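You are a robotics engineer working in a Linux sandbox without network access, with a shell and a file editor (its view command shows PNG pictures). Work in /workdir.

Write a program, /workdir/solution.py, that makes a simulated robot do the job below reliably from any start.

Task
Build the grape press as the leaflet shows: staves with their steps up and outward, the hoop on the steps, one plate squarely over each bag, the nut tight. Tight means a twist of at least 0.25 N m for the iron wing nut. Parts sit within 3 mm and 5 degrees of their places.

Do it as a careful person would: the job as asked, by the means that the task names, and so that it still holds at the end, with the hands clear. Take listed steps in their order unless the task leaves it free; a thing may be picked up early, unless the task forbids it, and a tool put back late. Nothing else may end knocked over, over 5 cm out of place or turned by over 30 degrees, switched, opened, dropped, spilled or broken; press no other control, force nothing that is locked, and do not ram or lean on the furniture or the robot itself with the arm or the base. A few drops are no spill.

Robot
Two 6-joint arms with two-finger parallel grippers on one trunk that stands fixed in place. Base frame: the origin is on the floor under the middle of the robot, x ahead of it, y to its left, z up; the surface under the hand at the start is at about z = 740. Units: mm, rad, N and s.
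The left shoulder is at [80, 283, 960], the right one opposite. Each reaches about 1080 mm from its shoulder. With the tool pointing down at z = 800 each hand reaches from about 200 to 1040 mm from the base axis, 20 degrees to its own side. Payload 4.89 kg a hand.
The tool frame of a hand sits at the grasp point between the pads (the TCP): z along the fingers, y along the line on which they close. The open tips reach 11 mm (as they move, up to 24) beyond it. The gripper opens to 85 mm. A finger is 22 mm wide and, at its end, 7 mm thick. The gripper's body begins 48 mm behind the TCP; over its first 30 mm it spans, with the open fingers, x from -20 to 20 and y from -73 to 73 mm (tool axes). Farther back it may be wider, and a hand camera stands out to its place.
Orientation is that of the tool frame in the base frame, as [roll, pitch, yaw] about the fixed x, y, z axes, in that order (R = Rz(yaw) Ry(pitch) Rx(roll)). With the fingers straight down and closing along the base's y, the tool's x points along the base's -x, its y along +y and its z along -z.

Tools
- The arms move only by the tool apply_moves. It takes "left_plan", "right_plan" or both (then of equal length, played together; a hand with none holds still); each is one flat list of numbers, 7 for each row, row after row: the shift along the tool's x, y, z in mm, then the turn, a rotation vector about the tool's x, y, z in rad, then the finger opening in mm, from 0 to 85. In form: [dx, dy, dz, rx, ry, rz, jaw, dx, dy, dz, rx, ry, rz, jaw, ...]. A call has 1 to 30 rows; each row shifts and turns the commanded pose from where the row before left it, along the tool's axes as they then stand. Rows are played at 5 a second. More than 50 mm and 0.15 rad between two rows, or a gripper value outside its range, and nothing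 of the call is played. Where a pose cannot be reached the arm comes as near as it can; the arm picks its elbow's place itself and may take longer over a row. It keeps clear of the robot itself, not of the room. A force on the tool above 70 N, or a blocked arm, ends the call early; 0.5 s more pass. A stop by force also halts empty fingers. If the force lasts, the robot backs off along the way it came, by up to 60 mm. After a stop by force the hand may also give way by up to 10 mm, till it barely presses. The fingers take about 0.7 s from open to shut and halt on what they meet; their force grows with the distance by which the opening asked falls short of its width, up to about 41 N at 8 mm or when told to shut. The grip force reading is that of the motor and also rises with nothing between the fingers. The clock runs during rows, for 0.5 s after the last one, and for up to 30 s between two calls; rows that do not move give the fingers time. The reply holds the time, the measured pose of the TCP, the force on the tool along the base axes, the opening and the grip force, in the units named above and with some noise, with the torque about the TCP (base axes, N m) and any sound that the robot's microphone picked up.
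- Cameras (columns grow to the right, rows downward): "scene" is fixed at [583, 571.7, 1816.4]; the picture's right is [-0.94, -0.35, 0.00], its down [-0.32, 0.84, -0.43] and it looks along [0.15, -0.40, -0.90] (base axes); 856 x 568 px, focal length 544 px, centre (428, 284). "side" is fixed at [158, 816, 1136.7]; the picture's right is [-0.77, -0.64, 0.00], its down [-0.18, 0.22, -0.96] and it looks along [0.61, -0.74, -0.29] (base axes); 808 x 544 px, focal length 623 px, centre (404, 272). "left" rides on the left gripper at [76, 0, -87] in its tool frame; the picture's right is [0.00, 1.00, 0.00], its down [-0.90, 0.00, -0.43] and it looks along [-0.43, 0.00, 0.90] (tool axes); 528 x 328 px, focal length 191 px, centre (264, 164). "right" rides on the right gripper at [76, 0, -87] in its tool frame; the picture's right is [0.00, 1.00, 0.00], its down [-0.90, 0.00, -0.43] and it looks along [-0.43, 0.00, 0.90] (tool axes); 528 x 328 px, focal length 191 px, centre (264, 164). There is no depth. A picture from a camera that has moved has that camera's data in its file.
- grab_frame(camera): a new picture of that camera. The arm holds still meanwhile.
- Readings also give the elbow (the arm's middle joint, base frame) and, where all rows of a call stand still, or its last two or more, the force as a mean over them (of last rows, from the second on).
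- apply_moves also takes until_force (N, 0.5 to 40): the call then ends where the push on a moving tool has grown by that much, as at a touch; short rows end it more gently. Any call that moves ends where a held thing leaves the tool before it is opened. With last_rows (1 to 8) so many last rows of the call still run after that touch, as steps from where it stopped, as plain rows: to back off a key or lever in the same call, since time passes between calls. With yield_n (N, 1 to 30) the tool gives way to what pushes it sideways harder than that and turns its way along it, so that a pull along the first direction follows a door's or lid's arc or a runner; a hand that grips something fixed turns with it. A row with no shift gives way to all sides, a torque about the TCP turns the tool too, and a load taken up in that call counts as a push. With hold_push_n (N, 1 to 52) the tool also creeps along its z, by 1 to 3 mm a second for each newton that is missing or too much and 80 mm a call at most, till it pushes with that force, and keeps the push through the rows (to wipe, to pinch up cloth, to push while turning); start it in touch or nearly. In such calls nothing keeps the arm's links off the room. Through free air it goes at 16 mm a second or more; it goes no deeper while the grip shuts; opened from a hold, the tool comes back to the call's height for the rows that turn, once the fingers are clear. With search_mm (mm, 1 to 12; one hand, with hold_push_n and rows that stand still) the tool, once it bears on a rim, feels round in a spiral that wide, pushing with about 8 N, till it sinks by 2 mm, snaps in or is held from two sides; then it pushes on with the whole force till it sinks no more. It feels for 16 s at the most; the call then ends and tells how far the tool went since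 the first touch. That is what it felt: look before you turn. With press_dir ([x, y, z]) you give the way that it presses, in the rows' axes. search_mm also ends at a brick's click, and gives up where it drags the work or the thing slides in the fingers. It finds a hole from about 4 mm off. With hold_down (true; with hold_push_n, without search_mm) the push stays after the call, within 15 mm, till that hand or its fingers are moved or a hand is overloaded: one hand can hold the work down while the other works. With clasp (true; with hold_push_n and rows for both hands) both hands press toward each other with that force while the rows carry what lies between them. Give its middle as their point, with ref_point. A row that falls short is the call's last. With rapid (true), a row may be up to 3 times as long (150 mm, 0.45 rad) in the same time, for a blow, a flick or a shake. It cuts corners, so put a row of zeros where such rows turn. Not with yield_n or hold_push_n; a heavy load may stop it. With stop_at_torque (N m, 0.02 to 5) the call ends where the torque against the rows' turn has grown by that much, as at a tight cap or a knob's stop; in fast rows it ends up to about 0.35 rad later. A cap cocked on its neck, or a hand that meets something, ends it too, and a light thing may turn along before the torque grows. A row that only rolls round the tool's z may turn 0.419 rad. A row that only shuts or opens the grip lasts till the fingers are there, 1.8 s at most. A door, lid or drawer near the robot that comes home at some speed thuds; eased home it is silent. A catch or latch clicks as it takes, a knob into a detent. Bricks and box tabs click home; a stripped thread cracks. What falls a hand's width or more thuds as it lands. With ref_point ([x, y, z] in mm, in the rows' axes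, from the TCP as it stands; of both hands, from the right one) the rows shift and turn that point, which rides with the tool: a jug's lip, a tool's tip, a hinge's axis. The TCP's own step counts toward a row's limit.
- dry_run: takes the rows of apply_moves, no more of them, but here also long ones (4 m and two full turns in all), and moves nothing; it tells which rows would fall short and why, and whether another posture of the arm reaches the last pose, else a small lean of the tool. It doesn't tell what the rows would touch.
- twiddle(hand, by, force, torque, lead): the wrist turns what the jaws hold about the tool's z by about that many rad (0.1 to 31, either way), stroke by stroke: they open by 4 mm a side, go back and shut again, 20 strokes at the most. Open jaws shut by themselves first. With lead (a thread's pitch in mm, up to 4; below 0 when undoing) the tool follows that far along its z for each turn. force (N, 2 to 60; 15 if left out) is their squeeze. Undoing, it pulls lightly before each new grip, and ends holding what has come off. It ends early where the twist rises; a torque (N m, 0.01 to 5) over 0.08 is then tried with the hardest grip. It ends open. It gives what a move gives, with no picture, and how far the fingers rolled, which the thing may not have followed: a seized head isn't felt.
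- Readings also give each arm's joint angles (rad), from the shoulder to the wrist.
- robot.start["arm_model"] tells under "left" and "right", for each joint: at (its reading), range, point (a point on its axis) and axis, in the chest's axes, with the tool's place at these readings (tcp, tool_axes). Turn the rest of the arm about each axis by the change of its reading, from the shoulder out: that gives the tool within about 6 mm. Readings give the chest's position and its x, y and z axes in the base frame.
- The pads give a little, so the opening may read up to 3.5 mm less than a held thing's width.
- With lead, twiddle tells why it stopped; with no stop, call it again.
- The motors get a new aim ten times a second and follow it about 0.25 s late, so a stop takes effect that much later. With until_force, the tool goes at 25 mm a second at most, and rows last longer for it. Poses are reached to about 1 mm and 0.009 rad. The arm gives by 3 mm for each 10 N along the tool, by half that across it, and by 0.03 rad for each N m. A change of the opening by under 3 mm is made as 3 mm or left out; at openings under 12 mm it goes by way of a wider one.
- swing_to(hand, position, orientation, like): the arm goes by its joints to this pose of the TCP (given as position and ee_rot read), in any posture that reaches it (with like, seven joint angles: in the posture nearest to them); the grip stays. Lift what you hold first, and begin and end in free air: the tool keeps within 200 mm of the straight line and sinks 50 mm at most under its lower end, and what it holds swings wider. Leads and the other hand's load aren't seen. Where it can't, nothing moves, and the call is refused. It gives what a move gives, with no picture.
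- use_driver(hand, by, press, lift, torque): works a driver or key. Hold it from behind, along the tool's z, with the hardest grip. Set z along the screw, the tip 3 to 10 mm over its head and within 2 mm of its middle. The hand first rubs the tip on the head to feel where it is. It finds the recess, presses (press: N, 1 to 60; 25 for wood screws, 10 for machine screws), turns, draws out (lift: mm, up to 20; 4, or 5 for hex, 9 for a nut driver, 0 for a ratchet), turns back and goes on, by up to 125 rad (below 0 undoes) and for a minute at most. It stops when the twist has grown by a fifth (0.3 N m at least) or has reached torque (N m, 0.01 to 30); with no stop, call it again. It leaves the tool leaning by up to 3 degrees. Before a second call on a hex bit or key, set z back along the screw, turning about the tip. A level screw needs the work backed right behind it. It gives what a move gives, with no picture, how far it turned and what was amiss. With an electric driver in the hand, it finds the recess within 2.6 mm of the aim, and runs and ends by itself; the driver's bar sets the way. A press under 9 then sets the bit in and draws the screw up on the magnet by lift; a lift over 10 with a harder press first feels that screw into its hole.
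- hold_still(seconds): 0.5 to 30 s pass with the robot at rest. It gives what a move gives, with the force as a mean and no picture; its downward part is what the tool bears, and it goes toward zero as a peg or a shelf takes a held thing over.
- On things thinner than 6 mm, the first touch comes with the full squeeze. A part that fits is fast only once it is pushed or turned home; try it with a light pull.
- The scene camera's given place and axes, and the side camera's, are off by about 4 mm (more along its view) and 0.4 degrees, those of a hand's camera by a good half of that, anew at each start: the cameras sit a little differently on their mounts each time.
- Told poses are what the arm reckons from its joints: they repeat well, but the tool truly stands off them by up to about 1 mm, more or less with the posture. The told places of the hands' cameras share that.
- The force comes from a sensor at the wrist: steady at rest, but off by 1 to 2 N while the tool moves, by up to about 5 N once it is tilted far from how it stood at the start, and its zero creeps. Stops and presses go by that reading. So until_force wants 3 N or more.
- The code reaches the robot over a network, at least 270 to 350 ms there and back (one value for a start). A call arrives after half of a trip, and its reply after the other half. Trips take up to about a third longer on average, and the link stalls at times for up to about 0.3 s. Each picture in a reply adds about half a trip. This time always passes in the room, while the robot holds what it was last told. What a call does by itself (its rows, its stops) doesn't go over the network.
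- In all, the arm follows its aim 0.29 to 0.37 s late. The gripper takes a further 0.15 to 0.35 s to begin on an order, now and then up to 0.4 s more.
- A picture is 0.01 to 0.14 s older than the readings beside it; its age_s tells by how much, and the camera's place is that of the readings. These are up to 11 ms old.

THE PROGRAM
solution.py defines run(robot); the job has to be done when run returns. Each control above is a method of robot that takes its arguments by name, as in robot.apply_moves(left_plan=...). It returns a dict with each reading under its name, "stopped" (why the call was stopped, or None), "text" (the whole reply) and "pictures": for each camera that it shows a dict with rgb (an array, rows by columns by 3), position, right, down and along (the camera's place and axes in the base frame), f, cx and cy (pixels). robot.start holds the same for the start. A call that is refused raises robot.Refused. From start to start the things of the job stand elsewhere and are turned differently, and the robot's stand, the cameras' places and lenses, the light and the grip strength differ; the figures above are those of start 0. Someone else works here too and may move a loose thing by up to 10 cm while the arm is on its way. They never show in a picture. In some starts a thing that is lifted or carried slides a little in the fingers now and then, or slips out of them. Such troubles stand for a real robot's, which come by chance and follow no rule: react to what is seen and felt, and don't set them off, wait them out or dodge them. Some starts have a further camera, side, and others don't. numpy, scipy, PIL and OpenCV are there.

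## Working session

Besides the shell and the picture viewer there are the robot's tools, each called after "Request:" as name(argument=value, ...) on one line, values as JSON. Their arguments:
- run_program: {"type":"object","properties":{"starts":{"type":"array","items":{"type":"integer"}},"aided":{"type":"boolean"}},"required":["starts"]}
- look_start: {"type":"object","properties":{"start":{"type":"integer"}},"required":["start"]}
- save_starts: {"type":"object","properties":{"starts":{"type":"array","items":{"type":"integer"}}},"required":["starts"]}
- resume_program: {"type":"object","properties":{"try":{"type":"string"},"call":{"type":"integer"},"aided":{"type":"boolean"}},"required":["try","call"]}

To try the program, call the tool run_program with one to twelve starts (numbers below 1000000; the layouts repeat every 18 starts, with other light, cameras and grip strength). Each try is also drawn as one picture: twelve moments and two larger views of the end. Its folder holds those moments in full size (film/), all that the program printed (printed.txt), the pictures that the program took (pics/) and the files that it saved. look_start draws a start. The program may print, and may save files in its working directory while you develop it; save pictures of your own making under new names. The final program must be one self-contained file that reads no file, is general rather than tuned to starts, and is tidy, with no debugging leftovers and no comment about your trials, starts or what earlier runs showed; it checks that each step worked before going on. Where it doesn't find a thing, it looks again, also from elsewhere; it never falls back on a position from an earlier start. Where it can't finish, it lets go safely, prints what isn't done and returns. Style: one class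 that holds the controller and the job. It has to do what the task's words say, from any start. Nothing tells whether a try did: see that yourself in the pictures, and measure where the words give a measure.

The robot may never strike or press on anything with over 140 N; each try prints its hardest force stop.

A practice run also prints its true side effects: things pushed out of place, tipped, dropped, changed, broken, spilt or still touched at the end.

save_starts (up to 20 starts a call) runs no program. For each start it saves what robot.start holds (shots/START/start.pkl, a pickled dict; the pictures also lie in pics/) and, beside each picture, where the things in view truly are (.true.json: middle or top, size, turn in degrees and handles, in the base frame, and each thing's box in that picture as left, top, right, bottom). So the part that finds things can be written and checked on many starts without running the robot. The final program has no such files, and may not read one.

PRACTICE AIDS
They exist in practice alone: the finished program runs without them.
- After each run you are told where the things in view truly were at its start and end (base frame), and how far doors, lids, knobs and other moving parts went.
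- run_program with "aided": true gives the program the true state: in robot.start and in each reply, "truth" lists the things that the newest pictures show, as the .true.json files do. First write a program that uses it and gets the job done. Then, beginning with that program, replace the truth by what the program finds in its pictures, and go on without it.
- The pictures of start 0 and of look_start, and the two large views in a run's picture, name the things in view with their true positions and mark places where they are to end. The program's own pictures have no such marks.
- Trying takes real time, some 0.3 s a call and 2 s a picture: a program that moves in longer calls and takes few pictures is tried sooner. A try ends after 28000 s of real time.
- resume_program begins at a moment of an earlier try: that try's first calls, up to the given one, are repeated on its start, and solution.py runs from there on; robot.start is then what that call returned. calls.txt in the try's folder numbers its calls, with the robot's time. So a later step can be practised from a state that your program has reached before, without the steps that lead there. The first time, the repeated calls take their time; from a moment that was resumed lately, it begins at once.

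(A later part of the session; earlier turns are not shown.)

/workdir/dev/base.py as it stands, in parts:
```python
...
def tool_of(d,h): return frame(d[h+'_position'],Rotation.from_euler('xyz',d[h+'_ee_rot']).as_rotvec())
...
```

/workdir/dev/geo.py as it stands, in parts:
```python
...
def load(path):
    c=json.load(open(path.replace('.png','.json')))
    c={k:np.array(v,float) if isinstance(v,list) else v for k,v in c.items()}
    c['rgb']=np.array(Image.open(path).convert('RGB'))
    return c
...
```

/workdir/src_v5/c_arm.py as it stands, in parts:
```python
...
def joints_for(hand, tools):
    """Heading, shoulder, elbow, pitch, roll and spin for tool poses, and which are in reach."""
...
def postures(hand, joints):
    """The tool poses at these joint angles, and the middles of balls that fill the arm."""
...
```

```bash
cd /workdir; cat src/d_grips.py
```

```text
# ---------------------------------------------------------------- parts and their grips

BACK_OFF, LIFT, SPARE, HOOP_BITE = 50.0, 32.0, 6, 10.0
# The hoop slides down its last bit by itself, as the inner finger stays over the staves.
HOOP_SLIDE = STAVE_TOP + 1.5 - (STEP + 16 - HOOP_BITE)
# How many there are, where to cut them for the search, the yaws to try, the merit that a find
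# needs, and how much lower a part may hang when it has slid in the fingers.
PARTS = {
    "leaflet": Record(count=1, cuts=(4,), yaws=np.arange(-0.7, 0.71, 0.035), merit=0.95),
    "jug": Record(count=1, cuts=(40, 120), yaws=(0,), merit=0.7),
    "rack": Record(count=2, cuts=(19,), yaws=circle(120)[:60], merit=1.2),
    "block": Record(count=1, cuts=(10, 24), yaws=(0,), merit=1.0, sag=12),
    "plate": Record(count=2, cuts=(11, 35), yaws=circle(48), merit=1.1, sag=14),
    "bag": Record(count=2, cuts=(8, 42), yaws=circle(48), merit=1.27, sag=12),
    "hoop": Record(count=1, cuts=(3, 13), yaws=circle(72)[:36], merit=1.0, sag=40),
    "nut": Record(count=1, cuts=(10, 20), yaws=circle(48)[:24], merit=1.08, sag=12),
    "stave": Record(count=0, sag=12),
}
ORDER = ("bag", "stave", "hoop", "plate", "block", "nut")
NUT_LOOSE, NUT_TIGHT, PITCH, TWIST = 171.0, FLOOR + BAG_TOP + PLATE_TOP + BLOCK_TOP, 2.0, 0.5


def make_thing(kind, pose):
    """A thing on the table or in the press.

    It is lost while its pose is in doubt, astray once it has left its first place, and certain
    when a search has just found it unmoved, whatever one poor close view may make of it.
    views are the last ones that showed it, and balked the tool poses that failed to take it.
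    """
    return Record(kind=kind, shape=model(kind), pose=pose, home=pose, rack=None, place=None,
                  lost=False, astray=False, certain=False, views=[], balked=[])


def full_rack(pose):
    """A rack, followed by the six staves in it."""
    rack = make_thing("rack", pose)
    staves = [make_thing("stave", pose @ frame((slot * RACK_PITCH, 0, RACK_FLOOR)))
              for slot in np.arange(6) - 2.5]
    for stave in staves:
        stave.rack = rack
    return [rack] + staves


def make_place(kind, goals):
    """A place in the press: the equal poses that fill it, and those to let the part go in."""
    short = HOOP_SLIDE if kind == "hoop" else 0
    return Record(kind=kind, goals=goals, releases=[lifted(goal, short) for goal in goals])


def middle_of(thing):
    return apply(thing.pose, thing.shape.middle)


def tilt_of(pose):
    return np.arccos(np.clip(pose[2, 2], -1, 1))


def grounded(shape, pose):
    """The pose, raised or lowered till the shape touches the table."""
    return lifted(pose, TABLE - apply(pose, shape.cloud)[:, 2].min())


@lru_cache(None)
def broad_faces(kind):
    """The normals of the faces on which a part may lie."""
    hull = ConvexHull(np.vstack(model(kind).solids))
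    a, b, c = hull.points[hull.simplices].transpose(1, 0, 2)
    normals, areas = hull.equations[:, :3], norm(np.cross(b - a, c - a), axis=1) / 2
    return thinned(normals[(normals @ normals.T > 0.999) @ areas > 200], 0.15)


def lying_poses(thing, pose):
    """The poses near the given one in which a part lies flat on the table, the nearest first."""
    middle, found = frame(apply(pose, thing.shape.middle)), []
    for x, y, z in sorted(broad_faces(thing.kind) @ pose[:3, :3].T, key=lambda normal: normal[2]):
        if z < -0.35:
            turn = np.array([-y, x, 0]) * np.arccos(min(-z, 1)) / (np.hypot(x, y) + 1e-9)
            found.append(grounded(thing.shape, about(middle, turn=turn) @ pose))
    return found


def settles(shape, attitude):
    """Whether a part that is let go at this tilt drops back on its base."""
    points = apply(attitude, shape.cloud)
    lean = attitude[:2, 2] / norm(attitude[:2, 2])
    return (points[points[:, 2].argmin()] - apply(attitude, shape.middle))[:2] @ lean > 5


def rests(thing, spot, attitudes, layers):
    """The poses, at all yaws, in which a part in one of these attitudes has room on a spot."""
    poses = [grounded(thing.shape, frame(spot, (0, 0, yaw + yaw_of(thing.home))) @ attitude
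                      @ frame(-thing.shape.middle)) for yaw in circle(12) for attitude in attitudes]
    return [pose for pose in poses
            if layers[2][map_cells(apply(pose, thing.shape.cloud))].max() < TABLE + 7]


def pointing_down(position, yaw=0.0):
    return frame(position) @ yawed(yaw) @ DOWN


def pinches(width, opening, choices):
    """A family of grips of one width.

    A choice is the point under the finger tips, the yaw of the hand, its lean about
    the line on which the fingers close, and a cost.
    """
    poses = [pointing_down(np.add(point, (0, 0, 11 * abs(np.sin(lean)))), yaw)
             @ frame(turn=(0, lean, 0)) @ frame((0, 0, -finger_tip(width)))
             for point, yaw, lean, _ in choices]
    return Record(width=width, opening=opening, poses=np.array(poses),
                  costs=np.array([choice[3] for choice in choices]))


@lru_cache(None)
def grips(kind):
    """The families of grips for a kind of part, in the part's frame."""
    across, along, leans = (PI / 2, -PI / 2), (0, PI), np.radians(np.arange(-48, 49, 12))
    every = itertools.product
    if kind == "stave":
        return [pinches(8, 17, [((-3, 0, STEP + 2), yaw, lean, 3 * lean ** 2)
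                                for yaw, lean in every(across, leans)]),
                pinches(28, 37, [((0, 0, 72), yaw, lean, 2 + 2 * lean ** 2)
                                 for yaw, lean in every(along, leans)])]
    if kind == "bag":
        return [pinches(43, 52, [((39.7, aside, 17), yaw, lean, (lean - 0.2) ** 2
                                  + (aside / 14) ** 2 + np.sin(yaw) * lean * aside / 10)
                                 for yaw, lean, aside in every(across, leans, range(-24, 25, 4))])]
    if kind == "hoop":
        # Across wall and lug, so that the hoop's weight can't turn it between the pads.
        return [pinches(27, 36, [((0, 92.4 * end, 16 - HOOP_BITE), yaw, lean, 30 * lean ** 2)
                                 for end, yaw, lean in every((1, -1), along, leans[3:-3])])]
    if kind == "plate":
        return [pinches(16, 22, [((34.2, aside, height), yaw, lean,
                                  2 * lean ** 2 + (aside / 30) ** 2 + (height - 16) / 10)
                                 for yaw, lean, aside, height
                                 in every(across, leans, range(-27, 28, 9), (16, 26.5))])]
    if kind == "block":
        return [pinches(39, 49, [((0, 0, 13.5), yaw, lean, 3 * lean ** 2)
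                                 for yaw, lean in every(circle(12), leans)])]
    return [pinches(32, 42, [((0, 0, 3), yaw, lean, 3 * lean ** 2)
                             for yaw, lean in every(across, leans)])]


def wraps(shape, width, line, points, yaws=(0,)):
    """A family of grips from all round; the fingers close along the line through the points."""
    closing = {"x": yawed(PI / 2), "y": np.eye(4), "z": frame(turn=(PI / 2, 0, 0)),
               "xz": yawed(PI / 2) @ frame(turn=(0.6, 0, 0))}[line]
    tip, cloud = finger_tip(width), thinned(shape.cloud, 4)
    contacts = np.array([yawed(yaw) @ frame(point) @ closing @ yawed(flip)
                         for yaw, point, flip in itertools.product(yaws, points, (0, PI))])
    depth, angle = np.array(list(itertools.product((-2.5, 1, 5, 10), circle(24)))).T
    ways = np.array([frame(turn=(0, a, 0)) @ frame((0, 0, d - tip)) for d, a in zip(depth, angle)])
    poses = (contacts[:, None] @ ways).reshape(-1, 4, 4)
    costs = (2 + norm(contacts[:, :3, 3] - shape.middle, axis=1)[:, None] / 40 - depth / 8).ravel()
    x, y, z = placed(inv(poses), cloud).T
    x, y = np.abs(x), np.abs(y)
    clear = ~((z < tip + 2) & (x < 13) & (y > width / 2 + 2) & (y < width / 2 + 28)
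              | (z < tip - 38) & (x < 22) & (y < 75) | (z < -78)).any(axis=0)
    return Record(width=width, opening=min(width + 9, 85), poses=poses[clear], costs=costs[clear])


@lru_cache(None)
def all_grips(kind):
    """The usual grips, and those for a part that lies where they can't take it."""
    length = box([0], [0], range(12, 73, 12))
    choices = {
        "stave": [(28, "y", length), (14, "x", length)],
        "bag": [(43, "x", box([39.7], (-12, 0, 12), (14, 25, 36))),
                (50, "z", box([38], (-25, 0, 25), [25]))],
        "hoop": [(5, "x", [(0, 95.5, 8)], (0, PI)), (3, "x", [(80.9, 0, 8)], circle(24)),
                 (16, "z", [(80.9, 0, 8)], circle(12))],
        "plate": [(79, "y", [(34.2, 0, 26)]), (16, "x", box([34.2], (-25, 0, 25), [27])),
                  (13, "z", [*box([13], (-50, -20, 20, 50), [6.7]), (55, 0, 6.7)]),
                  (37, "z", box([34.2], (-25, 0, 25), [18.7]))],
        "block": [(39, "x", [(0, 0, 19)], circle(12)[:6]), (12, "z", [(37, 0, 6)], circle(12))],
        "nut": [(32, "x", [(0, 0, 11)], (-0.5, 0, 0.5)), (7, "x", [(0, 33, 18)], (0, PI)),
                (22, "z", [(0, 0, 11)]), (38, "xz", [(0, 0, 11)], (0, PI))],
    }
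    return grips(kind) + [wraps(model(kind), *choice) for choice in choices[kind]]


def places(kind):
    """Where the parts of a kind go, in the press's frame; each place lists its equal poses."""
    plate_rest = FLOOR + BAG_TOP
    if kind == "stave":
        angles = sorted(circle(12) - 11 * PI / 12, key=abs)
        return [[yawed(angle) @ frame((SOCKET_RADIUS, 0, FLOOR))] for angle in angles]
    if kind in ("bag", "plate"):
        return [[frame((0, 0, FLOOR if kind == "bag" else plate_rest), (0, 0, yaw))]
                for yaw in (0, PI)]
    height, yaws = {"hoop": (FLOOR + STEP, (0, PI)), "block": (plate_rest + PLATE_TOP, circle(12)),
                    "nut": (NUT_LOOSE, circle(12))}[kind]
    return [[frame((0, 0, height), (0, 0, yaw)) for yaw in yaws]]


def sits_at(thing, goal, tolerance):
    """Whether a part is that near to a place; a part on the spindle may have any yaw."""
    off = middle_of(thing) - apply(goal, thing.shape.middle)
    angle = tilt_of(thing.pose) if thing.kind in ("block", "nut") else gap(thing.pose, goal)[1]
    if norm(off) < 20: print("off place", thing.kind, off, round(np.degrees(angle), 1))  #D
    return norm(off * (1, 1, 0.6)) < tolerance and angle < 0.028 * tolerance


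def hover(thing, layers):
    """How far a thing hangs over what is beneath it."""
    points = apply(thing.pose, thing.shape.cloud)
    return (points[:, 2] - layers[0][map_cells(points)]).min()


def overlaps(thing, others):
    """Whether a thing reaches into one of the others; staves in a rack have some play."""
    cloud = apply(thing.pose, thing.shape.cloud[::7])
    for other in others:
        points = apply(inv(other.pose), cloud)
        inside = depths(other.shape, points).min(axis=1) < -2
        if other.kind == "rack":
            x, y, z = points.T
            inside &= ((np.abs(x % RACK_PITCH - RACK_PITCH / 2) > 11) | (np.abs(y) > 18)
                       | (z < RACK_FLOOR - 3))
        if inside.mean() > (0.2 if other.rack else 0.03):
            return True
    return False


def headroom(thing, pose, layers, least=LIFT):
    """How high over a pose the part has to be to hang free, even if it slides."""
    points = apply(pose, thing.shape.cloud)
    depth = (layers[1][map_cells(points)] - points[:, 2]).max()
    return max(depth + PARTS[thing.kind].sag + 4, least)


def grip_costs(hand, family, pose, rise, layers, spare=0):
    """Adds to the grips' costs that of working at a part's pose and up to rise over it."""
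    cloud, costs = gripper(min(family.opening + spare, 85)).cloud, family.costs
    tools = pose @ family.poses
    stations = [tools, lifted(tools, rise), tools @ frame((0, 0, -BACK_OFF)),
                lifted(tools, rise / 2), tools @ frame((0, 0, -BACK_OFF / 2))]
    for station in stations[:3]:
        joints, fine = joints_for(hand, station)
        costs = costs + np.where(fine, 0.3 * ramp(joints[:, 2], 0.45, 0.17), np.inf)
    least = np.full(len(costs), MARGINS[-1])
    for station in stations:
        left = np.isfinite(costs) & (least > 0)
        if left.any():
            least[left] = np.minimum(least[left], tool_room(hand, station[left], layers, cloud))
    return costs + np.where(least > 0, 2 / np.maximum(least, 1), np.inf)


def takings(families, thing, pose, layers):
    """The grips that can take a part at the pose, as a family for each hand and width."""
    found, rise = [], headroom(thing, pose, layers)
    for hand, family in itertools.product(HANDS, families):
        costs = grip_costs(hand, family, pose, rise, layers, SPARE)
        for tool in thing.balked:
            between = inv(tool) @ pose @ family.poses
            costs += 4 * ((norm(between[:, :3, 3], axis=1) < 20) & (between[:, 2, 2] > 0.95))
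        fine = np.isfinite(costs)
        if fine.any():
            found.append(Record(hand=hand, width=family.width, opening=family.opening,
                                poses=family.poses[fine], costs=costs[fine]))
    return found


def transfer(families, thing, start, goals, layers):
    """The cheapest move with one of these grips from a pose to one of the goals, or None."""
    best = None
    for family, goal in itertools.product(families, goals):
        hand, rise = family.hand, headroom(thing, goal, layers)
        costs = grip_costs(hand, family, goal, rise, layers)
        if not np.isfinite(costs).any():
            continue
        spins = [joints_for(hand, pose @ family.poses)[0][:, 5] for pose in (start, goal)]
        costs += 0.05 * np.abs(spins[0] - spins[1]) + 0.3 * (SIDE[hand] * (start - goal)[1, 3] < 0)
        if not best or costs.min() < best.cost:
            best = Record(hand=hand, width=family.width, opening=family.opening, thing=thing,
                          goal=goal, rise=rise, grip=family.poses[costs.argmin()],
                          cost=costs.min(), final=False, setbacks=0)
    return best


def ways_out(thing, layers):
    """Level shifts that slide a part into the open and push nothing else, with their costs."""
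    points = apply(thing.pose, thing.shape.cloud[::5])
    level = points[:, 2].min() + 3 + 0.9 * MARGINS[1:, None, None]
    for angle in circle(24):
        shifts = np.arange(0, 101, 10)[:, None] * yawed(angle)[:3, 0]
        crowding = (layers[:, map_cells(points + shifts[:, None])] > level).mean(axis=2)
        for step in range(2, len(shifts)):
            if crowding[0, :step + 1].max() < crowding[0, 0] + 0.02:
                yield crowding[:, step].sum() + 0.03 * step, shifts[step]


def fingertip_on(thing, shift, layers):
    """The best hand and pose for shut fingers that slide a part by its top, or two Nones."""
    points = apply(thing.pose, thing.shape.cloud)
    cells, heights = map_cells(points), points[:, 2]
    bare = (heights > relief([thing])[0][cells] - 2) & (heights > layers[2][cells])
    tops = thinned(points[bare & (heights > heights.max() - 8)], 9)
    if not len(tops):
        return None, None
    off_middle = norm(tops - middle_of(thing), axis=1)
    family = pinches(0, 0, [(tops[index], yaw, lean, off_middle[index] / 20 + 3 * lean ** 2)
                            for index in np.argsort(off_middle)[:24] for yaw in circle(12)
                            for lean in np.linspace(-0.75, 0.75, 7)])
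    costs = np.array([np.max([grip_costs(hand, family, frame(shift * share), LIFT, layers)
                              for share in (0, 0.33, 0.67, 1)], axis=0) for hand in HANDS])
    hand, index = np.unravel_index(costs.argmin(), costs.shape)
    return (HANDS[hand], family.poses[index]) if np.isfinite(costs.min()) else (None, None)
```

```bash
cd /workdir; sed -n 150,256p src/a_shapes.py; cat dev/base.py; ls runs/029_start6 | head -20; ls runs/029_start6/pics | sed -n 1,100p | tr '\n' ' '
```

```text
                          faces[face, :3], faces[other, :3]) for i in range(count)]
    cloud = thinned(np.vstack([skin(solid, spacing) for _, solid in solids]), spacing)
    shape = Record(planes=np.vstack(planes), starts=np.cumsum([0] + [len(p) for p in planes[:-1]]),
                   colours=[colour for colour, _ in solids], cloud=cloud,
                   solids=[solid for _, solid in solids],
                   middle=(cloud.min(axis=0) + cloud.max(axis=0)) / 2,
                   radius=norm(np.ptp(cloud, axis=0)) / 2)
    points, tangents, first, second = np.array(rows).transpose(1, 0, 2)
    cosine = (first * second).sum(axis=1, keepdims=True)
    sine = np.sqrt(1 - cosine ** 2 + 1e-9)
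    over_first, over_second, over_edge = (
        depths(shape, points + 0.1 * way).min(axis=1) < 0
        for way in (first / 2 + (cosine * first - second) / sine,
                    second / 2 + (cosine * second - first) / sine, first + second))
    real = ~(over_first & over_second) & (over_edge | ~(over_first | over_second))
    out = np.where(over_edge[:, None], np.where(over_first, 1, -1)[:, None] * (second - first),
                   first + second)
    shape.edges = Record(points=points[real], tangents=tangents[real], out=out[real],
                         first=first[real], second=second[real], nook=over_edge[real],
                         sharp=cosine[real, 0] < 0.85)
    return shape


@lru_cache(None)
def model(kind):
    """The shape of a thing; its origin is where it stands, on its axis if it has one."""
    if kind == "press":
        solids = [lathe([(102, FLOOR), (100, 42)], circle(48))]
        solids += ring([(101, FLOOR), (107.8, 58), (112.2, 58), (106.3, 41.5), (101, 42)], 60)
        solids.append(box((-1.7, 1.7), (-62.5, 62.5), (FLOOR, 53)))
        for angle, side in itertools.product(circle(12) + PI / 12, range(4)):
            near, half = (15, 5) if side % 2 else (8, 10)
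            wall = slab([(near, FLOOR), (near, SOCKET_TOP - 2.8), (near + 3.8, SOCKET_TOP),
                         (near + 3.8, FLOOR)], half)
            solids.append(apply(yawed(angle) @ frame((SOCKET_RADIUS, 0, 0)) @ yawed(side * PI / 2),
                                wall))
        solids.append(slab([(-106, 44), (-106, 35), (-135, 21), (-138, 29)], 4.5))
        return make_shape([("red", solid) for solid in solids], 3.0)
    if kind == "rim":
        return make_shape([("red", lathe([(112.2, 56), (112.2, 58)], circle(60)))], 4.0)
    if kind == "spindle":
        outline = [(8, FLOOR), (8, SPINDLE_TOP - 3), (6, SPINDLE_TOP)]
        return make_shape([("white", lathe(outline, circle(16)))])
    if kind == "stave":
        tongue = [(-7, STEP), (-7, STAVE_TOP), (-1.7, STAVE_TOP), (0.9, 93), (0.9, STEP)]
        return make_shape([("wood", box((-7, 7), (-14.2, 14.2), (0, STEP))),
                           ("wood", slab(tongue, 14.2))], 2.0)
    if kind == "rack":
        return make_shape([("wood", box((-138, 138), (-28, 28), (0, RACK_TOP)))], 3.0)
    if kind == "bag":
        shape = make_shape([("purple", np.vstack([
            (segment(62, 18, z) - (40, 0, 0)) * (scale, scale, 1) + (40, 0, 0)
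            for low, scale in ((0, 0.83), (5, 0.93), (14, 0.975)) for z in (low, BAG_TOP - low)]))])
        shape.edges.sharp[:] = False
        return shape
    if kind == "hoop":
        solids = ring([(79.4, 0), (79.4, 16), (82.4, 16), (82.4, 0)], 60)
        solids += [box((-2.7, 2.7), (82.2 * end, 106 * end), (0.3, 15.7)) for end in (-1, 1)]
        return make_shape([("iron", solid) for solid in solids])
    if kind == "plate":
        return make_shape([("wood", np.vstack([segment(66.3, 0.8, z) for z in (0, 13.5)])),
                           ("bar", box((26.3, 42.2), (-39.7, 39.7), (13.5, PLATE_TOP)))])
    if kind == "block":
        boss = ring([(8.7, 12), (8.7, BLOCK_TOP), (19.8, BLOCK_TOP), (19.8, 12)], 30)
        return make_shape([("wood", lathe([(48, 0), (48, 12)], circle(60)))]
                          + [("red", solid) for solid in boss])
    if kind == "nut":
        wing = slab([(15, 4), (15, 19), (45, 29.7), (49.6, 26), (49.6, 17), (45, 10.6)], 3.4)
        solids = ring([(8.3, 0), (8.3, 21.8), (16, 21.8), (16, 0)], 30)
        solids += [apply(yawed(end * PI / 2), wing) for end in (-1, 1)]
        return make_shape([("iron", solid) for solid in solids], 2.0)
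    if kind == "clutter":
        # The space that things may fill while they are not found yet.
        return make_shape([("wood", box((-250, 180), (-600, 600), (0, 110)))], 12.0)
    if kind == "leaflet":
        return make_shape([("white", slab([(0, 0), (150, 0), (150, 272), (0, 5)], 210))], 8.0)
    if kind == "jug":
        return make_shape([("blue", lathe([(45, 0), (60, 160)], circle(16)))], 8.0)
    raise ValueError(kind)


def finger_tip(opening):
    """How far the finger tips reach beyond the TCP."""
    return 10.6 + 0.93 * (np.sqrt(57.15 ** 2 - (opening / 2 - 4.9) ** 2) - 43)


@lru_cache(None)
def gripper(opening):
    """The convex solids of a hand in its tool frame, pads first, and points on them."""
    def link(joints, half_width):
        return np.array([(x, y + 6.3 * np.cos(a), z + 6.3 * np.sin(a))
                         for y, z in joints for a in circle(8) for x in (-half_width, half_width)])

    spread, tip = opening / 2 - 4.9, finger_tip(opening)
    drive = 0.588 - np.arcsin(spread / 57.15)
    inner, outer = (12.7 + spread, tip - 44.5), (30.6 + spread, tip - 51)
    knuckle = (30.6 + 31.8 * np.cos(drive), -83.5 + 31.8 * np.sin(drive))
    finger = [box((-11, 11), (opening / 2, opening / 2 + 7), (tip - 38, tip)),
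              link([inner, outer, (opening / 2 + 8, tip - 23)], 7.5),
              link([(12.7, -77), inner], 19), link([knuckle, outer], 13.5),
              link([(30.6, -83.5), knuckle], 13.5)]
    solids = [solid * (1, end, 1) for solid in finger for end in (1, -1)]
    solids += [box((-19, 19), (-30, 30), (-98, -50)), lathe([(39, -95), (39, -142)], circle(16)),
               box((60, 96), (-15, 15), (-117, -80)), box((-58, -37), (-20, 20), (-128, -84))]
    cloud = np.vstack([thinned(skin(solid, step), step)
                       for solid, step in zip(solids, [3] * 2 + [5] * 8 + [8] * 4)])
    return Record(solids=solids, cloud=cloud)
import pickle,sys,time,json,glob,os
exec(''.join(open(f).read() for f in sorted(glob.glob('/workdir/src/*.py'))))
np.set_printoptions(precision=2,suppress=True,linewidth=200)
sys.path.insert(0,'/workdir/dev')
from eng import sheet
from geo import load
def tool_of(d,h): return frame(d[h+'_position'],Rotation.from_euler('xyz',d[h+'_ee_rot']).as_rotvec())
def start(s): return pickle.load(open(f'/workdir/shots/{s}/start.pkl','rb'))
def overlay(v,things,scale=3,crop=None,rot=True,others=()):
    im=cv2.resize(np.clip(v.image,0,255).astype(np.uint8),None,fx=scale,fy=scale,interpolation=cv2.INTER_CUBIC);allp=[]
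    for t in things:
        m=match_edges(v,t,[o for o in list(things)+list(others) if o is not t],1.5)
        if not m: continue
        px=project(v,apply(t.pose,m.points));allp.append(px)
        for q,h,o in zip(px,m.hit,m.outline):
            cv2.circle(im,tuple(int(round(x*16)) for x in (q+.5)*scale-.5),14,((0,255,0) if o else (0,255,255)) if h else (255,0,255) if o else (255,255,0),-1,cv2.LINE_AA,4)
    if crop is True and allp:
        a=np.vstack(allp);crop=[*np.maximum(a.min(0)-12,0),*(a.max(0)+12)]
    if crop and crop is not True: im=im[int(crop[1]*scale):int(crop[3]*scale),int(crop[0]*scale):int(crop[2]*scale)]
    return im[::-1,::-1] if rot else im
class LazyPic(dict):
    def __missing__(s,k):
        if k!='rgb': raise KeyError(k)
        return cv2.imread(s['file'])[...,::-1].copy()
def load_log(run):
    L=pickle.load(open(f'/workdir/runs/{run}/log.pkl','rb'))
    files={}
    for f in sorted(glob.glob(f'/workdir/runs/{run}/pics/*.png'),key=lambda f:int(os.path.basename(f).split('_')[0])):
        files.setdefault(os.path.basename(f)[:-4].split('_')[1],[]).append((f,np.array(json.load(open(f[:-3]+'json'))['position'])))
    for name,kw,d in L:
        if isinstance(d,str): continue
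        for c,p in d['pictures'].items():
            k=[i for i,(f,pos) in enumerate(files.get(c,[])) if np.abs(pos-p['position']).max()<0.06]
            if k: d['pictures'][c]=LazyPic(p,file=files[c].pop(k[0])[0])
    return L
class Replay:
    class Refused(Exception): pass
    def __init__(s,run,at=0):
        s.L=load_log(run);s.start=s.L[0][2];s.n=at
    def __getattr__(s,name):
        def g(**kw):
            s.n+=1
            assert s.L[s.n][0]==name,(s.n,s.L[s.n][0],name)
            return s.L[s.n][2]
        return g
def views_of(run,b=None):
    r=Replay(run);b=b or PressBuilder(r);vs=[]
    for n,(name,kw,d) in enumerate(r.L):
        if isinstance(d,str): continue
        b.reading.update(d)
        for c,p in d['pictures'].items():
            v=b.view_of(c,p);v.n=n;v.rgb=p['rgb'];vs.append(v)
    return b,vs
def truth(s):
    return json.load(open(glob.glob(f'/workdir/shots/{s%18}/pics/*scene.true.json')[0]))
def world(run):
    f=f'/workdir/dev/cache_{run}.pkl'
    if os.path.exists(f):
        b=PressBuilder.__new__(PressBuilder);restore(b,pickle.load(open(f,'rb')));b.troubles=(RuntimeError,);vars(b).setdefault('load',None);vars(b).setdefault('move',None);return b
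    r=Replay(run);b=PressBuilder(r)
    pics=[(n,kw['camera']) for n,(name,kw,d) in enumerate(r.L) if name=='grab_frame']
    def look(c):
        n,cc=pics.pop(0);assert cc==c;b.reading.update(r.L[n-1][2]);return b.view_of(c,r.L[n][2]['pictures'][c])
    b.travel=lambda *a:None;b.look=look;b.survey();del b.travel,b.look
    pickle.dump(snapshot(b),open(f,'wb'));return b
exec(open('/workdir/dev/snap.py').read())
_L={}
def at_look(run,n):
    "controller state just before look call n, and that view"
    if run not in _L: _L.clear();_L[run]=Replay(run)
    r=_L[run];b=PressBuilder.__new__(PressBuilder);restore(b,open(f'/workdir/runs/{run}/look_{n:04d}.pkl','rb').read())
    name,kw,d=r.L[n];assert name=='grab_frame';c=kw['camera'];v=b.view_of(c,d['pictures'][c]);v.rgb=d['pictures'][c]['rgb'];return b,v
def locate_case(run,n):
    "state and the views of the locate whose last look is the last one up to call n"
    txt=open(f'/workdir/runs/{run}/printed.txt').read()
    first=max(int(l.split()[-1]) for l in txt.splitlines() if l.startswith('==== LOCATE') and int(l.split()[-1])<n)
    fs=[int(f[-8:-4]) for f in sorted(glob.glob(f'/workdir/runs/{run}/look_*.pkl'))];fs=[k for k in fs if first<k<=n][-4:]
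    vs=[]
    for k in fs: b,v=at_look(run,k);vs.append(v)
    t=max([t for t in b.things if t.lost],key=lambda t:ORDER.index(t.kind))
    return b,t,vs
def state_at(run,n):
    fs=[f for f in sorted(glob.glob(f'/workdir/runs/{run}/state_*.pkl')) if int(f[-8:-4])>=n]
    b=PressBuilder.__new__(PressBuilder);restore(b,open(fs[0],'rb').read());b.troubles=(RuntimeError,);return b
def show(vs,things,at,others=(),size=55,sc=3.6):
    ims=[]
    for v in vs:
        c=project(v,np.array([at],float))[0];c=np.clip(c,size,np.array([528,328])-size)
        ims.append(overlay(v,things,sc,(c[0]-size,c[1]-size,c[0]+size,c[1]+size),rot=False,others=others))
    return ims
def pic_of(run,name):
    f=f'/workdir/runs/{run}/pics/{name}';p=json.load(open(f+'.json'));p['rgb']=cv2.imread(f+'.png')[...,::-1].copy();return p
def bare_view(run,name,width):
    "view of a hand camera from the picture files alone"
    hand=name.split('_')[1];v=make_view(pic_of(run,name));v.camera=hand
    mount=frame((76,0,-87));mount[:3,:3]=np.column_stack([(0,1,0),(-np.cos(0.4445),0,-np.sin(0.4445)),(-np.sin(0.4445),0,np.cos(0.4445))])
    v.tool=v.told@inv(mount);mask_out(v,v.free,[apply(v.tool,s) for s in gripper(width).solids[:12]],4);return v
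def from_pics(run):
    "controller after the survey, from picture files alone; b.pic(name,width) gives a view"
    names=[os.path.basename(f)[:-4] for f in sorted(glob.glob(f'/workdir/runs/{run}/pics/*.png'),key=lambda f:int(os.path.basename(f).split('_')[0]))]
    st=dict(pictures={n[4:]:pic_of(run,n) for n in names if n[:3]=='000'})
    def put(d,h,tool,w): d[h+'_position']=tool[:3,3];d[h+'_ee_rot']=Rotation.from_matrix(tool[:3,:3]).as_euler('xyz');d[h+'_gripper_width']=w
    for h in HANDS: put(st,h,bare_view(run,'000_'+h,85).tool,85)
    b=PressBuilder(Record(start=st,Refused=KeyError));todo=[n for n in names if n[:3]!='000']
    def pic(name,w=85):
        c=name.split('_')[1]
        for h in HANDS: put(b.reading,h,bare_view(run,name,85).tool if h==c else pointing_down((430,480*SIDE[h],TABLE+370)),w if h==c else 85)
        return b.view_of(c,pic_of(run,name))
    f=f'/workdir/dev/pcache_{run}.pkl'
    if os.path.exists(f): restore(b,pickle.load(open(f,'rb')))
    else:
        b.travel=lambda *a:None;b.look=lambda c:pic(todo.pop(0));b.survey();del b.travel,b.look;pickle.dump(snapshot(b),open(f,'wb'))
    b.pic=pic;return b
def fill(b,*kinds):
    for p in b.open_places(*kinds):
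        t=[t for t in b.things if t.kind==p.kind and not t.place][0];t.place=p;t.pose=p.goals[0];t.rack=None
calls.txt
film
film.png
log.pkl
look_0032.pkl
look_0044.pkl
look_0046.pkl
look_0048.pkl
look_0050.pkl
look_0052.pkl
look_0064.pkl
look_0067.pkl
look_0069.pkl
look_0071.pkl
look_0073.pkl
look_0076.pkl
look_0087.pkl
look_0090.pkl
look_0092.pkl
look_0094.pkl
000_left.json 000_left.png 000_right.json 000_right.png 000_scene.json 000_scene.png 000_side.json 000_side.png 004_left.json 004_left.png 006_left.json 006_left.png 009_left.json 009_left.png 012_left.json 012_left.png 014_left.json 014_left.png 018_left.json 018_left.png 022_right.json 022_right.png 025_right.json 025_right.png 027_right.json 027_right.png 030_right.json 030_right.png 032_right.json 032_right.png 036_right.json 036_right.png 039_scene.json 039_scene.png 042_left.json 042_left.png 058_left.json 058_left.png 061_left.json 061_left.png 063_left.json 063_left.png 066_left.json 066_left.png 069_left.json 069_left.png 083_left.json 083_left.png 087_left.json 087_left.png 090_left.json 090_left.png 092_left.json 092_left.png 094_left.json 094_left.png 098_left.json 098_left.png 111_left.json 111_left.png 115_left.json 115_left.png 117_left.json 117_left.png 119_left.json 119_left.png 122_left.json 122_left.png 127_left.json 127_left.png 139_left.json 139_left.png 144_left.json 144_left.png 146_left.json 146_left.png 149_left.json 149_left.png 151_left.json 151_left.png 157_right.json 157_right.png 169_right.json 169_right.png 175_left.json 175_left.png 178_left.json 178_left.png 180_left.json 180_left.png 183_left.json 183_left.png 187_right.json 187_right.png 201_right.json 201_right.png 204_right.json 204_right.png 206_right.json 206_right.png 
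```

```bash
cd /workdir; cat src/c_arm.py; awk '/^#222 /,/^Stopped/' runs/029_start6/printed.txt | cut -c1-420 | head -40
```

```text
# ---------------------------------------------------------------- arms and paths

DOWN = frame(turn=(0, PI, 0))
SHOULDER = {hand: np.array([60.0, 420.0 * SIDE[hand], 960.0]) for hand in HANDS}
UPPER_ARM, FOREARM, WRIST_ASIDE, WRIST_AHEAD, HAND_LENGTH = 425.0, 392.0, 134.0, 100.0, 242.0
SPIN_LIMIT = 2.98
MAP_LOW, MAP_SIZE = (330, -760), (1000, 1520)
MARGINS = np.array([0, 2, 4, 7, 12, 20, 32])
BALL = thinned(lathe([(np.sin(a), np.cos(a)) for a in np.linspace(0, PI, 7)], circle(12)), 0.3)


def joints_for(hand, tools):
    """Heading, shoulder, elbow, pitch, roll and spin for tool poses, and which are in reach."""
    tools = np.array(tools)
    x, y, z = (tools[:, :3, 3] - HAND_LENGTH * tools[:, :3, 2] - SHOULDER[hand]).T
    out = np.maximum(np.hypot(x, y), 2 * WRIST_ASIDE)
    heading = np.arctan2(y, x) + SIDE[hand] * np.arcsin(WRIST_ASIDE / out)
    turn = (Rotation.from_euler("z", -heading[:, None])
            * Rotation.from_matrix((tools @ DOWN)[:, :3, :3]))
    pitch, roll, spin = turn.as_euler("YXZ").T
    ahead = np.sqrt(out ** 2 - WRIST_ASIDE ** 2) - WRIST_AHEAD * np.cos(pitch)
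    up = z + WRIST_AHEAD * np.sin(pitch)
    cosine = (ahead ** 2 + up ** 2 - UPPER_ARM ** 2 - FOREARM ** 2) / (2 * UPPER_ARM * FOREARM)
    elbow = np.arccos(np.clip(cosine, -1, 1))
    shoulder = np.arctan2(ahead, up) - np.arctan2(FOREARM * np.sin(elbow),
                                                  UPPER_ARM + FOREARM * np.cos(elbow))
    fine = ((elbow > 0.17) & (elbow < 2.45) & (out > 2.5 * WRIST_ASIDE) & (pitch > -1.35)
            & (pitch < 0.85) & (np.abs(roll) < 1.15) & (np.abs(spin) < SPIN_LIMIT + 0.02))
    return np.column_stack([heading, shoulder, elbow, pitch, roll, spin]), fine


def postures(hand, joints):
    """The tool poses at these joint angles, and the middles of balls that fill the arm."""
    heading, shoulder, elbow, pitch = joints.T[:4, :, None]
    up = np.array([0, 0, 1])
    ahead = np.cos(heading) * (1, 0, 0) + np.sin(heading) * (0, 1, 0)
    bend = SHOULDER[hand] + UPPER_ARM * (np.sin(shoulder) * ahead + np.cos(shoulder) * up)
    first = bend + FOREARM * (np.sin(shoulder + elbow) * ahead + np.cos(shoulder + elbow) * up)
    second = first + WRIST_ASIDE * SIDE[hand] * np.cross(ahead, up)
    third = second + WRIST_AHEAD * (np.cos(pitch) * ahead - np.sin(pitch) * up)
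    tools = np.tile(np.eye(4), (len(joints), 1, 1))
    turn = Rotation.from_euler("z", heading) * Rotation.from_euler("YXZ", joints[:, 3:])
    tools[:, :3, :3] = turn.as_matrix() @ DOWN[:3, :3]
    tools[:, :3, 3] = third + HAND_LENGTH * tools[:, :3, 2]
    links = [(bend, first, 7), (first, second, 3), (second, third, 3),
             (third, third + 70 * tools[:, :3, 2], 2)]
    return tools, np.stack([a + (b - a) * share for a, b, count in links
                            for share in np.linspace(0, 1, count)], axis=1)


def map_cells(points):
    x, y = (np.clip(points[..., i] - MAP_LOW[i], 0, MAP_SIZE[i] - 1).astype(np.int32)
            for i in (0, 1))
    return x * MAP_SIZE[1] + y


def relief(things):
    """Maps of how high one must be to keep each of the margins from the things and the table."""
    heights = np.full(MAP_SIZE, TABLE, np.float32)
    for thing in things:
        points = apply(thing.pose, thing.shape.cloud).astype(np.float32)
        np.maximum.at(heights.reshape(-1), map_cells(points), points[:, 2])
    layers = []
    for margin, step in zip(MARGINS[1:], np.diff(MARGINS)):
        span = np.arange(-step, step + 1)
        heights = cv2.dilate(heights, np.uint8(np.hypot(*np.meshgrid(span, span)) < step + 0.3))
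        layers.append(heights.ravel() + np.float32(0.9 * margin - 1))
    return np.array(layers)


def placed(poses, cloud):
    """The cloud of points at each of the poses."""
    poses = poses.astype(np.float32)
    return cloud.astype(np.float32) @ poses[:, :3, :3].transpose(0, 2, 1) + poses[:, None, :3, 3]


def room(layers, clouds):
    """For each cloud of points, the widest margin that it keeps."""
    cells, heights = map_cells(clouds), clouds[..., 2]
    near = np.nonzero(heights <= layers[-1][cells])
    kept = np.full(len(clouds), len(layers))
    np.minimum.at(kept, near[0], (heights[near] > layers[:, cells[near]]).sum(axis=0))
    return MARGINS[kept]


def arm_room(hand, joints, layers, cloud):
    """The margin that the arm and the cloud that rides on its tool keep at each posture."""
    tools, balls = postures(hand, joints)
    arm = (balls[:, 3:, None] + 60 * BALL).reshape(len(tools), -1, 3)
    return np.minimum(room(layers, placed(tools, cloud)), room(layers, arm))


def tool_room(hand, tools, layers, cloud):
    """The same for tool poses; it is -1 where they are out of reach."""
    joints, fine = joints_for(hand, tools)
    margins = np.full(len(joints), -1)
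    if fine.any():
        margins[fine] = arm_room(hand, joints[fine], layers, cloud)
    return margins


def stride(first, second):
    """About how far the hand's points travel between two postures."""
    return norm((first - second) * (800, 700, 400, 300, 250, 110), axis=-1)


def route(hand, start, goal, layers, cloud, risk):
    """The cheapest clear way between two tool poses, or None.

    It is a list of legs, each with its postures and their margins. Narrow places cost
    extra, and so does what risk says of the tool poses.
    """
    poses = [start, goal]
    for end in (start, goal):
        home = (SHOULDER[hand] - end[:3, 3]) * (1, 1, 0)
        home /= norm(home)
        shifts = [home * back + (0, 0, up) for back, up in
                  ((0, 30), (0, 60), (0, 100), (0, 140), (0, 200), (15, 85), (40, 0), (40, 100),
                   (40, 130), (90, 40), (90, 150), (160, 120), (160, 240), (60, 290))]
        shifts += [np.array([45 * np.cos(a), 45 * np.sin(a), 15]) for a in circle(8)]
        poses += [frame(shift) @ end for shift in shifts + [-70 * end[:3, 2], -140 * end[:3, 2]]]
    nodes, fine = joints_for(hand, poses)
    margins = arm_room(hand, nodes, layers, cloud)
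    least = min(4, *margins[:2])
    nodes = np.vstack([nodes[:2], nodes[2:][(fine & (margins >= 4))[2:]]])
    costs, legs = 1.35 * stride(nodes[:, None], nodes) + 50, {}
    while True:
        total, came = dijkstra(costs, indices=0, return_predecessors=True)
        if total[1] > 1e5:
            return None
        way = [1]
        while way[0]:
            way.insert(0, came[way[0]])
        pairs = list(zip(way, way[1:]))
        if all(pair in legs for pair in pairs):
            return [legs[pair] for pair in pairs]
        for a, b in set(pairs) - set(legs):
            length = stride(nodes[a], nodes[b])
            joints = np.linspace(nodes[a], nodes[b], int(length / 14) + 3)
            margins = arm_room(hand, joints, layers, cloud)
            away = np.minimum(stride(joints, nodes[0]), stride(joints, nodes[1]))
            zone = np.digitize(away, (25, 220))
            wanted = np.take((least, max(least, 2), 12), zone)
            needed = np.take((min(least, 2), 2, 7), zone)
            dear = 3 * ramp(margins, 32, 2) ** 2 + risk(postures(hand, joints)[0])
            costs[a, b] = (length * (1 + dear.mean()) + 50 + 4e3 * (margins < wanted).any()
                           + 1e6 * (margins < needed).any())
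            legs[a, b] = Record(joints=joints, margins=margins)


def paced(hand, leg, speed):
    """Tool poses along a leg, a row apart: slow at its ends and in narrow places."""
    tools = postures(hand, leg.joints)[0]
    steps = np.array([gap(a, b) for a, b in zip(tools, tools[1:])])
    way = np.append(0, np.cumsum(np.maximum(steps[:, 0], steps[:, 1] * 320) + 1e-6))
    limits = np.clip(leg.margins * 2.0, 10, speed)
    limits[[0, -1]] = 5
    marks = [0.0]
    while marks[-1] < way[-1]:
        pace = np.sqrt(limits ** 2 + 16 * np.abs(way - marks[-1])).min()
        marks.append(marks[-1] + min(pace, speed))
    marks = np.array(marks[1:]) * way[-1] / marks[-1]
    joints = np.column_stack([np.interp(marks, way, column) for column in leg.joints.T])
    return list(postures(hand, joints)[0])
#222 t667 l n21 [643.1 370.5 817.9] F [2.5, -0.4, 1.1] w 65.2 0.1   
#223 grab_frame left
confirm bag 0.6 [0.34 0.01]
#224 t669 l n2 [638.2 369.2 812.1] F [3.1, -0.1, 1.1] w 65.2 0.0   
#225 t672 l n4 [614.  361.4 778.7] F [3.4, -0.4, 1.1] w 65.2 0.0 {'until_force': 8}  
#226 t674 l n1 [614.2 361.4 778.9] F [3.1, -0.1, 1.1] w 50.4 20.0   left_mean force: [3.36, -0.26, 1.04] | right_mean force: [-1.55, 0.7, -0.65]
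#227 t677 l n6 [614.6 361.3 810.2] F [3.0, -0.9, -1.4] w 50.4 20.5   
#228 t681 l n7 [574.8 365.9 909.9] F [3.1, -0.6, -1.4] w 50.4 20.9   
#229 t686 l n19 [514.4 345.9 897.7] F [-0.3, 0.3, -3.9] w 50.4 21.4   
#230 t688 l n6 [514.9 345.6 837.7] F [-0.5, 0.2, -3.1] w 50.4 20.8   
#231 t690 l n4 [514.7 346.  805.3] F [-0.2, 1.1, 0.0] w 50.4 20.9 {'until_force': 5} stopped in row 3 (left hand): the force on the tool changed by as much as was asked; the commanded pose now lies on the row's line, as far along as the tool got stopped in row 3 (left hand): the force on the tool changed by as much as was asked; the commanded pose now lies on the row's line, as far along as the tool got
#232 t692 l n1 [514.6 346.  805.3] F [-1.0, 0.2, -1.6] w 60.0 0.0   left_mean force: [-0.6, 0.32, -1.44] | right_mean force: [-1.63, 0.76, -0.66]
#233 t694 l n5 [504.5 326.4 815.1] F [-1.1, 0.8, -2.2] w 60.0 0.0   left hand out of reach, approached as far as the arm can: row 3 (row 3: the arm would meet the robot's body; short by 16.0 mm and 0.0 rad)
#234 grab_frame left
confirm bag 0.08 [3.44 0.01]
==== LOCATE bag after call 234
#235 t698 l n8 [508.1 329.1 819.8] F [13.1, 1.5, -13.6] w 83.2 0.0   left hand out of reach, approached as far as the arm can: row 2 (row 2: the arm would meet the robot's body; short by 10.0 mm and 0.0 rad)
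#236 t700 l n19 [550.  381.7 754.5] F [-5.7, 1.0, 7.6] w 82.0 0.0  stopped in row 11 (left hand): the force on the tool passed its limit at 70 N (the readings are from after the stop); the commanded pose is now the measured one stops so far: 1, the hardest at 70 N | stopped in row 11 (left hand): the force on the tool passed its limit at 70 N (the readings are from after the stop); the commanded pose is now the measu
Trying again, as the arm was stopped: stopped in row 11 (left hand): the force on the tool passed its limit at 70 N (the readings are from after the stop); the commanded pose is now the measured one.
==== LOCATE bag after call 236
Trying again, as there is no clear way for the arm.
==== LOCATE bag after call 236
Trying again, as there is no clear way for the arm.
==== LOCATE bag after call 236
Trying again, as there is no clear way for the arm.
==== LOCATE bag after call 236
Trying again, as there is no clear way for the arm.
==== LOCATE bag after call 236
Trying again, as there is no clear way for the arm.
==== LOCATE bag after call 236
Trying again, as there is no clear way for the arm.
==== LOCATE bag after call 236
Trying again, as there is no clear way for the arm.
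==== LOCATE bag after call 236
Trying again, as there is no clear way for the arm.
==== LOCATE bag after call 236
Trying again, as there is no clear way for the arm.
Stopped, as the work makes no headway. Not done: placing 2 x bag, placing 12 x stave, placing 1 x hoop, placing 2 x plate, placing 1 x block, placing 1 x nut, tightening the nut.
```

```bash
cd /workdir; grep -l "out of reach" runs/*/printed.txt | tr '\n' ' '; echo; grep -h "out of reach" runs/*/printed.txt | sed 's/.*out of reach/out of reach/' | cut -c1-150 | sed 's/[0-9.]\+/N/g' | sort | uniq -c
cat > dev/t_body.py <<'E'
exec(open('/workdir/dev/base.py').read())
rows=[]
for f in sorted(glob.glob('/workdir/runs/02*/log.pkl')):
    L=pickle.load(open(f,'rb'))
    for n,(name,kw,d) in enumerate(L):
        if name!='apply_moves' or isinstance(d,str): continue
        h='left' if 'left_plan' in kw else 'right'
        j,fine=joints_for(h,[tool_of(d,h)]);balls=postures(h,j)[1][0]
        r=norm(balls[6:,:2],axis=1);k=r.argmin()
        rows.append((r.min(),f.split('/')[3],n,h,balls[6+k].round(),k,'body' in d['text'],j[0]))
rows.sort(key=lambda r:r[0])
for r in rows[:25]: print(*r)
print([r for r in rows if r[6]])
print(np.percentile([r[0] for r in rows],[0.1,1,5,50]))
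E
python dev/t_body.py; ls runs/029_start15; sed -n 1,30p src/a_shapes.py
```

```text
runs/028_start10/printed.txt runs/029_start6/printed.txt 
      1 out of reach, approached as far as the arm can: row N (row N: joint N at its end (N is at the shoulder); short by N mm and N rad)
      2 out of reach, approached as far as the arm can: row N (row N: the arm would meet the other arm; short by N mm and N rad)
      4 out of reach, approached as far as the arm can: row N (row N: the arm would meet the robot's body; short by N mm and N rad)
293.7480679201969 026_start2 62 right [285. -70. 891.] 3 False [ 0.67  0.76  2.12 -1.02 -0.36 -1.3 ]
293.9824922226985 023_start2 328 right [285. -70. 891.] 3 False [ 0.67  0.76  2.12 -1.02 -0.35 -1.3 ]
294.2169565113607 026_start2 35 right [286. -71. 892.] 3 False [ 0.67  0.75  2.12 -1.02 -0.35 -1.3 ]
294.2398043150473 023_start2 355 right [286. -69. 893.] 3 False [ 0.67  0.75  2.12 -1.02 -0.36 -1.3 ]
294.26394906026144 023_start2 274 right [285. -71. 891.] 3 False [ 0.67  0.75  2.12 -1.02 -0.35 -1.3 ]
294.55545181670345 023_start2 247 right [286. -71. 891.] 3 False [ 0.67  0.76  2.12 -1.03 -0.35  1.84]
294.75719858341375 023_start2 301 right [286. -71. 893.] 3 False [ 0.67  0.75  2.12 -1.01 -0.35 -1.3 ]
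298.2112895537001 026_start2 8 right [288. -77. 891.] 3 False [ 0.65  0.75  2.13 -1.03 -0.32  1.83]
300.4395937891413 023_start2 323 right [293. -68. 885.] 3 False [ 0.66  0.78  2.1  -1.02 -0.35 -1.29]
301.13690132694717 023_start2 269 right [293. -69. 884.] 3 False [ 0.66  0.78  2.1  -1.03 -0.34 -1.29]
301.1707491233171 023_start2 242 right [293. -68. 885.] 3 False [ 0.66  0.78  2.1  -1.03 -0.35  1.85]
301.2675896008742 026_start2 30 right [294. -68. 888.] 3 False [ 0.66  0.77  2.1  -1.02 -0.35 -1.3 ]
301.6600104588764 023_start2 350 right [294. -67. 888.] 3 False [ 0.66  0.77  2.1  -1.02 -0.35 -1.3 ]
301.67567752323043 026_start2 3 right [294. -69. 885.] 3 False [ 0.66  0.77  2.1  -1.03 -0.34  1.84]
301.6836195161888 023_start2 296 right [294. -67. 888.] 3 False [ 0.66  0.77  2.1  -1.02 -0.35 -1.3 ]
303.0287727107481 026_start2 57 right [295. -68. 890.] 3 False [ 0.66  0.76  2.1  -1.02 -0.34 -1.3 ]
306.5813805921893 028_start10 357 right [ 297.  -76. 1019.] 3 False [ 0.64  0.43  2.12 -0.03 -1.07  0.02]
306.61853215145817 028_start10 355 right [297. -76. 919.] 3 False [ 0.64  0.68  2.13 -0.03 -1.07  0.02]
306.654408010387 026_start2 59 right [300. -65. 883.] 3 False [ 0.66  0.79  2.08 -1.02 -0.34 -1.3 ]
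306.74764974398545 023_start2 352 right [300. -65. 884.] 3 False [ 0.66  0.78  2.08 -1.02 -0.35 -1.29]
307.0623109217526 023_start2 325 right [300. -66. 882.] 3 False [ 0.66  0.79  2.08 -1.03 -0.34 -1.3 ]
307.1673609741637 026_start2 32 right [300. -65. 883.] 3 False [ 0.66  0.79  2.08 -1.02 -0.34 -1.3 ]
307.2216588201022 023_start2 244 right [300. -67. 881.] 3 False [ 0.65  0.79  2.08 -1.03 -0.34  1.85]
307.39006381526355 023_start2 298 right [300. -66. 884.] 3 False [ 0.66  0.78  2.08 -1.02 -0.34 -1.29]
307.5017151145554 023_start2 271 right [300. -67. 882.] 3 False [ 0.65  0.79  2.08 -1.03 -0.34 -1.29]
[(np.float64(355.0768580931544), '029_start6', 233, 'left', array([312., 169., 898.]), np.int64(3), True, array([-0.4 ,  0.7 ,  2.3 , -0.18,  1.13, -2.41])), (np.float64(355.09401325430656), '029_start6', 209, 'left', array([312., 170., 897.]), np.int64(3), True, array([-0.4 ,  0.7 ,  2.3 , -0.19,  1.13,  0.72])), (np.float64(361.2416876280301), '029_start6', 211, 'left', array([319., 170., 906.]), np.int64(3), True, array([-0.39,  0.67,  2.29, -0.14,  1.12,  0.74])), (np.float64(363.16150470310447), '029_start6', 235, 'left', array([320., 171., 911.]), np.int64(3), True, array([-0.38,  0.66,  2.29, -0.15,  1.11, -2.4 ]))]
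[306.64 412.88 490.77 622.04]
calls.txt
film
film.png
log.pkl
look_0032.pkl
look_0034.pkl
look_0036.pkl
look_0038.pkl
look_0040.pkl
look_0042.pkl
look_0050.pkl
look_0056.pkl
look_0059.pkl
look_0068.pkl
look_0074.pkl
look_0079.pkl
look_0088.pkl
look_0094.pkl
look_0097.pkl
look_0109.pkl
look_0111.pkl
look_0113.pkl
look_0115.pkl
look_0118.pkl
look_0120.pkl
look_0122.pkl
look_0124.pkl
look_0126.pkl
look_0134.pkl
look_0140.pkl
look_0143.pkl
look_0155.pkl
look_0157.pkl
look_0159.pkl
look_0161.pkl
look_0164.pkl
look_0166.pkl
look_0168.pkl
look_0170.pkl
look_0173.pkl
look_0181.pkl
look_0187.pkl
look_0190.pkl
look_0198.pkl
look_0204.pkl
look_0207.pkl
look_0219.pkl
look_0221.pkl
look_0223.pkl
look_0225.pkl
look_0228.pkl
look_0230.pkl
look_0232.pkl
look_0234.pkl
look_0237.pkl
look_0244.pkl
look_0250.pkl
look_0253.pkl
look_0262.pkl
look_0268.pkl
look_0271.pkl
look_0279.pkl
look_0285.pkl
look_0288.pkl
look_0299.pkl
look_0301.pkl
look_0303.pkl
look_0305.pkl
look_0308.pkl
look_0310.pkl
look_0312.pkl
look_0314.pkl
look_0317.pkl
look_0326.pkl
look_0332.pkl
look_0335.pkl
look_0343.pkl
look_0349.pkl
look_0351.pkl
look_0360.pkl
look_0366.pkl
look_0369.pkl
look_0378.pkl
look_0384.pkl
look_0387.pkl
look_0396.pkl
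look_0402.pkl
look_0405.pkl
look_0407.pkl
look_0409.pkl
look_0411.pkl
look_0413.pkl
look_0421.pkl
look_0427.pkl
look_0429.pkl
look_0431.pkl
look_0433.pkl
look_0435.pkl
look_0438.pkl
look_0446.pkl
look_0452.pkl
look_0455.pkl
look_0463.pkl
look_0465.pkl
look_0467.pkl
look_0469.pkl
look_0472.pkl
look_0479.pkl
look_0485.pkl
look_0488.pkl
look_0500.pkl
look_0502.pkl
look_0504.pkl
look_0506.pkl
look_0508.pkl
look_0520.pkl
look_0523.pkl
look_0525.pkl
look_0527.pkl
look_0529.pkl
look_0531.pkl
look_0539.pkl
look_0545.pkl
look_0548.pkl
look_0559.pkl
look_0561.pkl
look_0563.pkl
look_0565.pkl
look_0567.pkl
look_0574.pkl
look_0580.pkl
pics
printed.txt
solution.py
state_0030.pkl
state_0040.pkl
state_0056.pkl
state_0074.pkl
state_0094.pkl
state_0124.pkl
state_0140.pkl
state_0170.pkl
state_0187.pkl
state_0204.pkl
state_0234.pkl
state_0250.pkl
state_0268.pkl
state_0285.pkl
state_0314.pkl
state_0332.pkl
state_0349.pkl
state_0366.pkl
state_0384.pkl
state_0411.pkl
state_0435.pkl
state_0452.pkl
state_0469.pkl
state_0485.pkl
state_0506.pkl
state_0529.pkl
state_0545.pkl
state_0565.pkl
"""Builds the grape press: bags, staves, hoop, half plates, block and wing nut.

Every part has a model made of convex solids. The models are searched for by colour,
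fitted to the edges in the hand cameras' pictures, and used to plan grips and paths.
Units are mm, rad and N; a pose is a 4 x 4 matrix in the base frame.
"""
import itertools
from collections import Counter
from contextlib import suppress
from functools import lru_cache
from types import SimpleNamespace as Record

import cv2
import numpy as np
from numpy.linalg import inv, norm
from scipy.sparse.csgraph import dijkstra
from scipy.spatial import ConvexHull
from scipy.spatial.transform import Rotation

PI = np.pi
HANDS = ("left", "right")
SIDE = {"left": 1, "right": -1}
OTHER = {"left": "right", "right": "left"}
TABLE = 740.0

# The press, in heights over the table and distances from the spindle.
FLOOR, SOCKET_TOP, SPINDLE_TOP, SOCKET_RADIUS = 45.0, 59.0, 185.0, 76.5
STEP, STAVE_TOP, BAG_TOP, PLATE_TOP, BLOCK_TOP = 78.0, 100.0, 50.0, 37.5, 26.0
RACK_FLOOR, RACK_TOP, RACK_PITCH = 6.0, 22.0, 46.0
```

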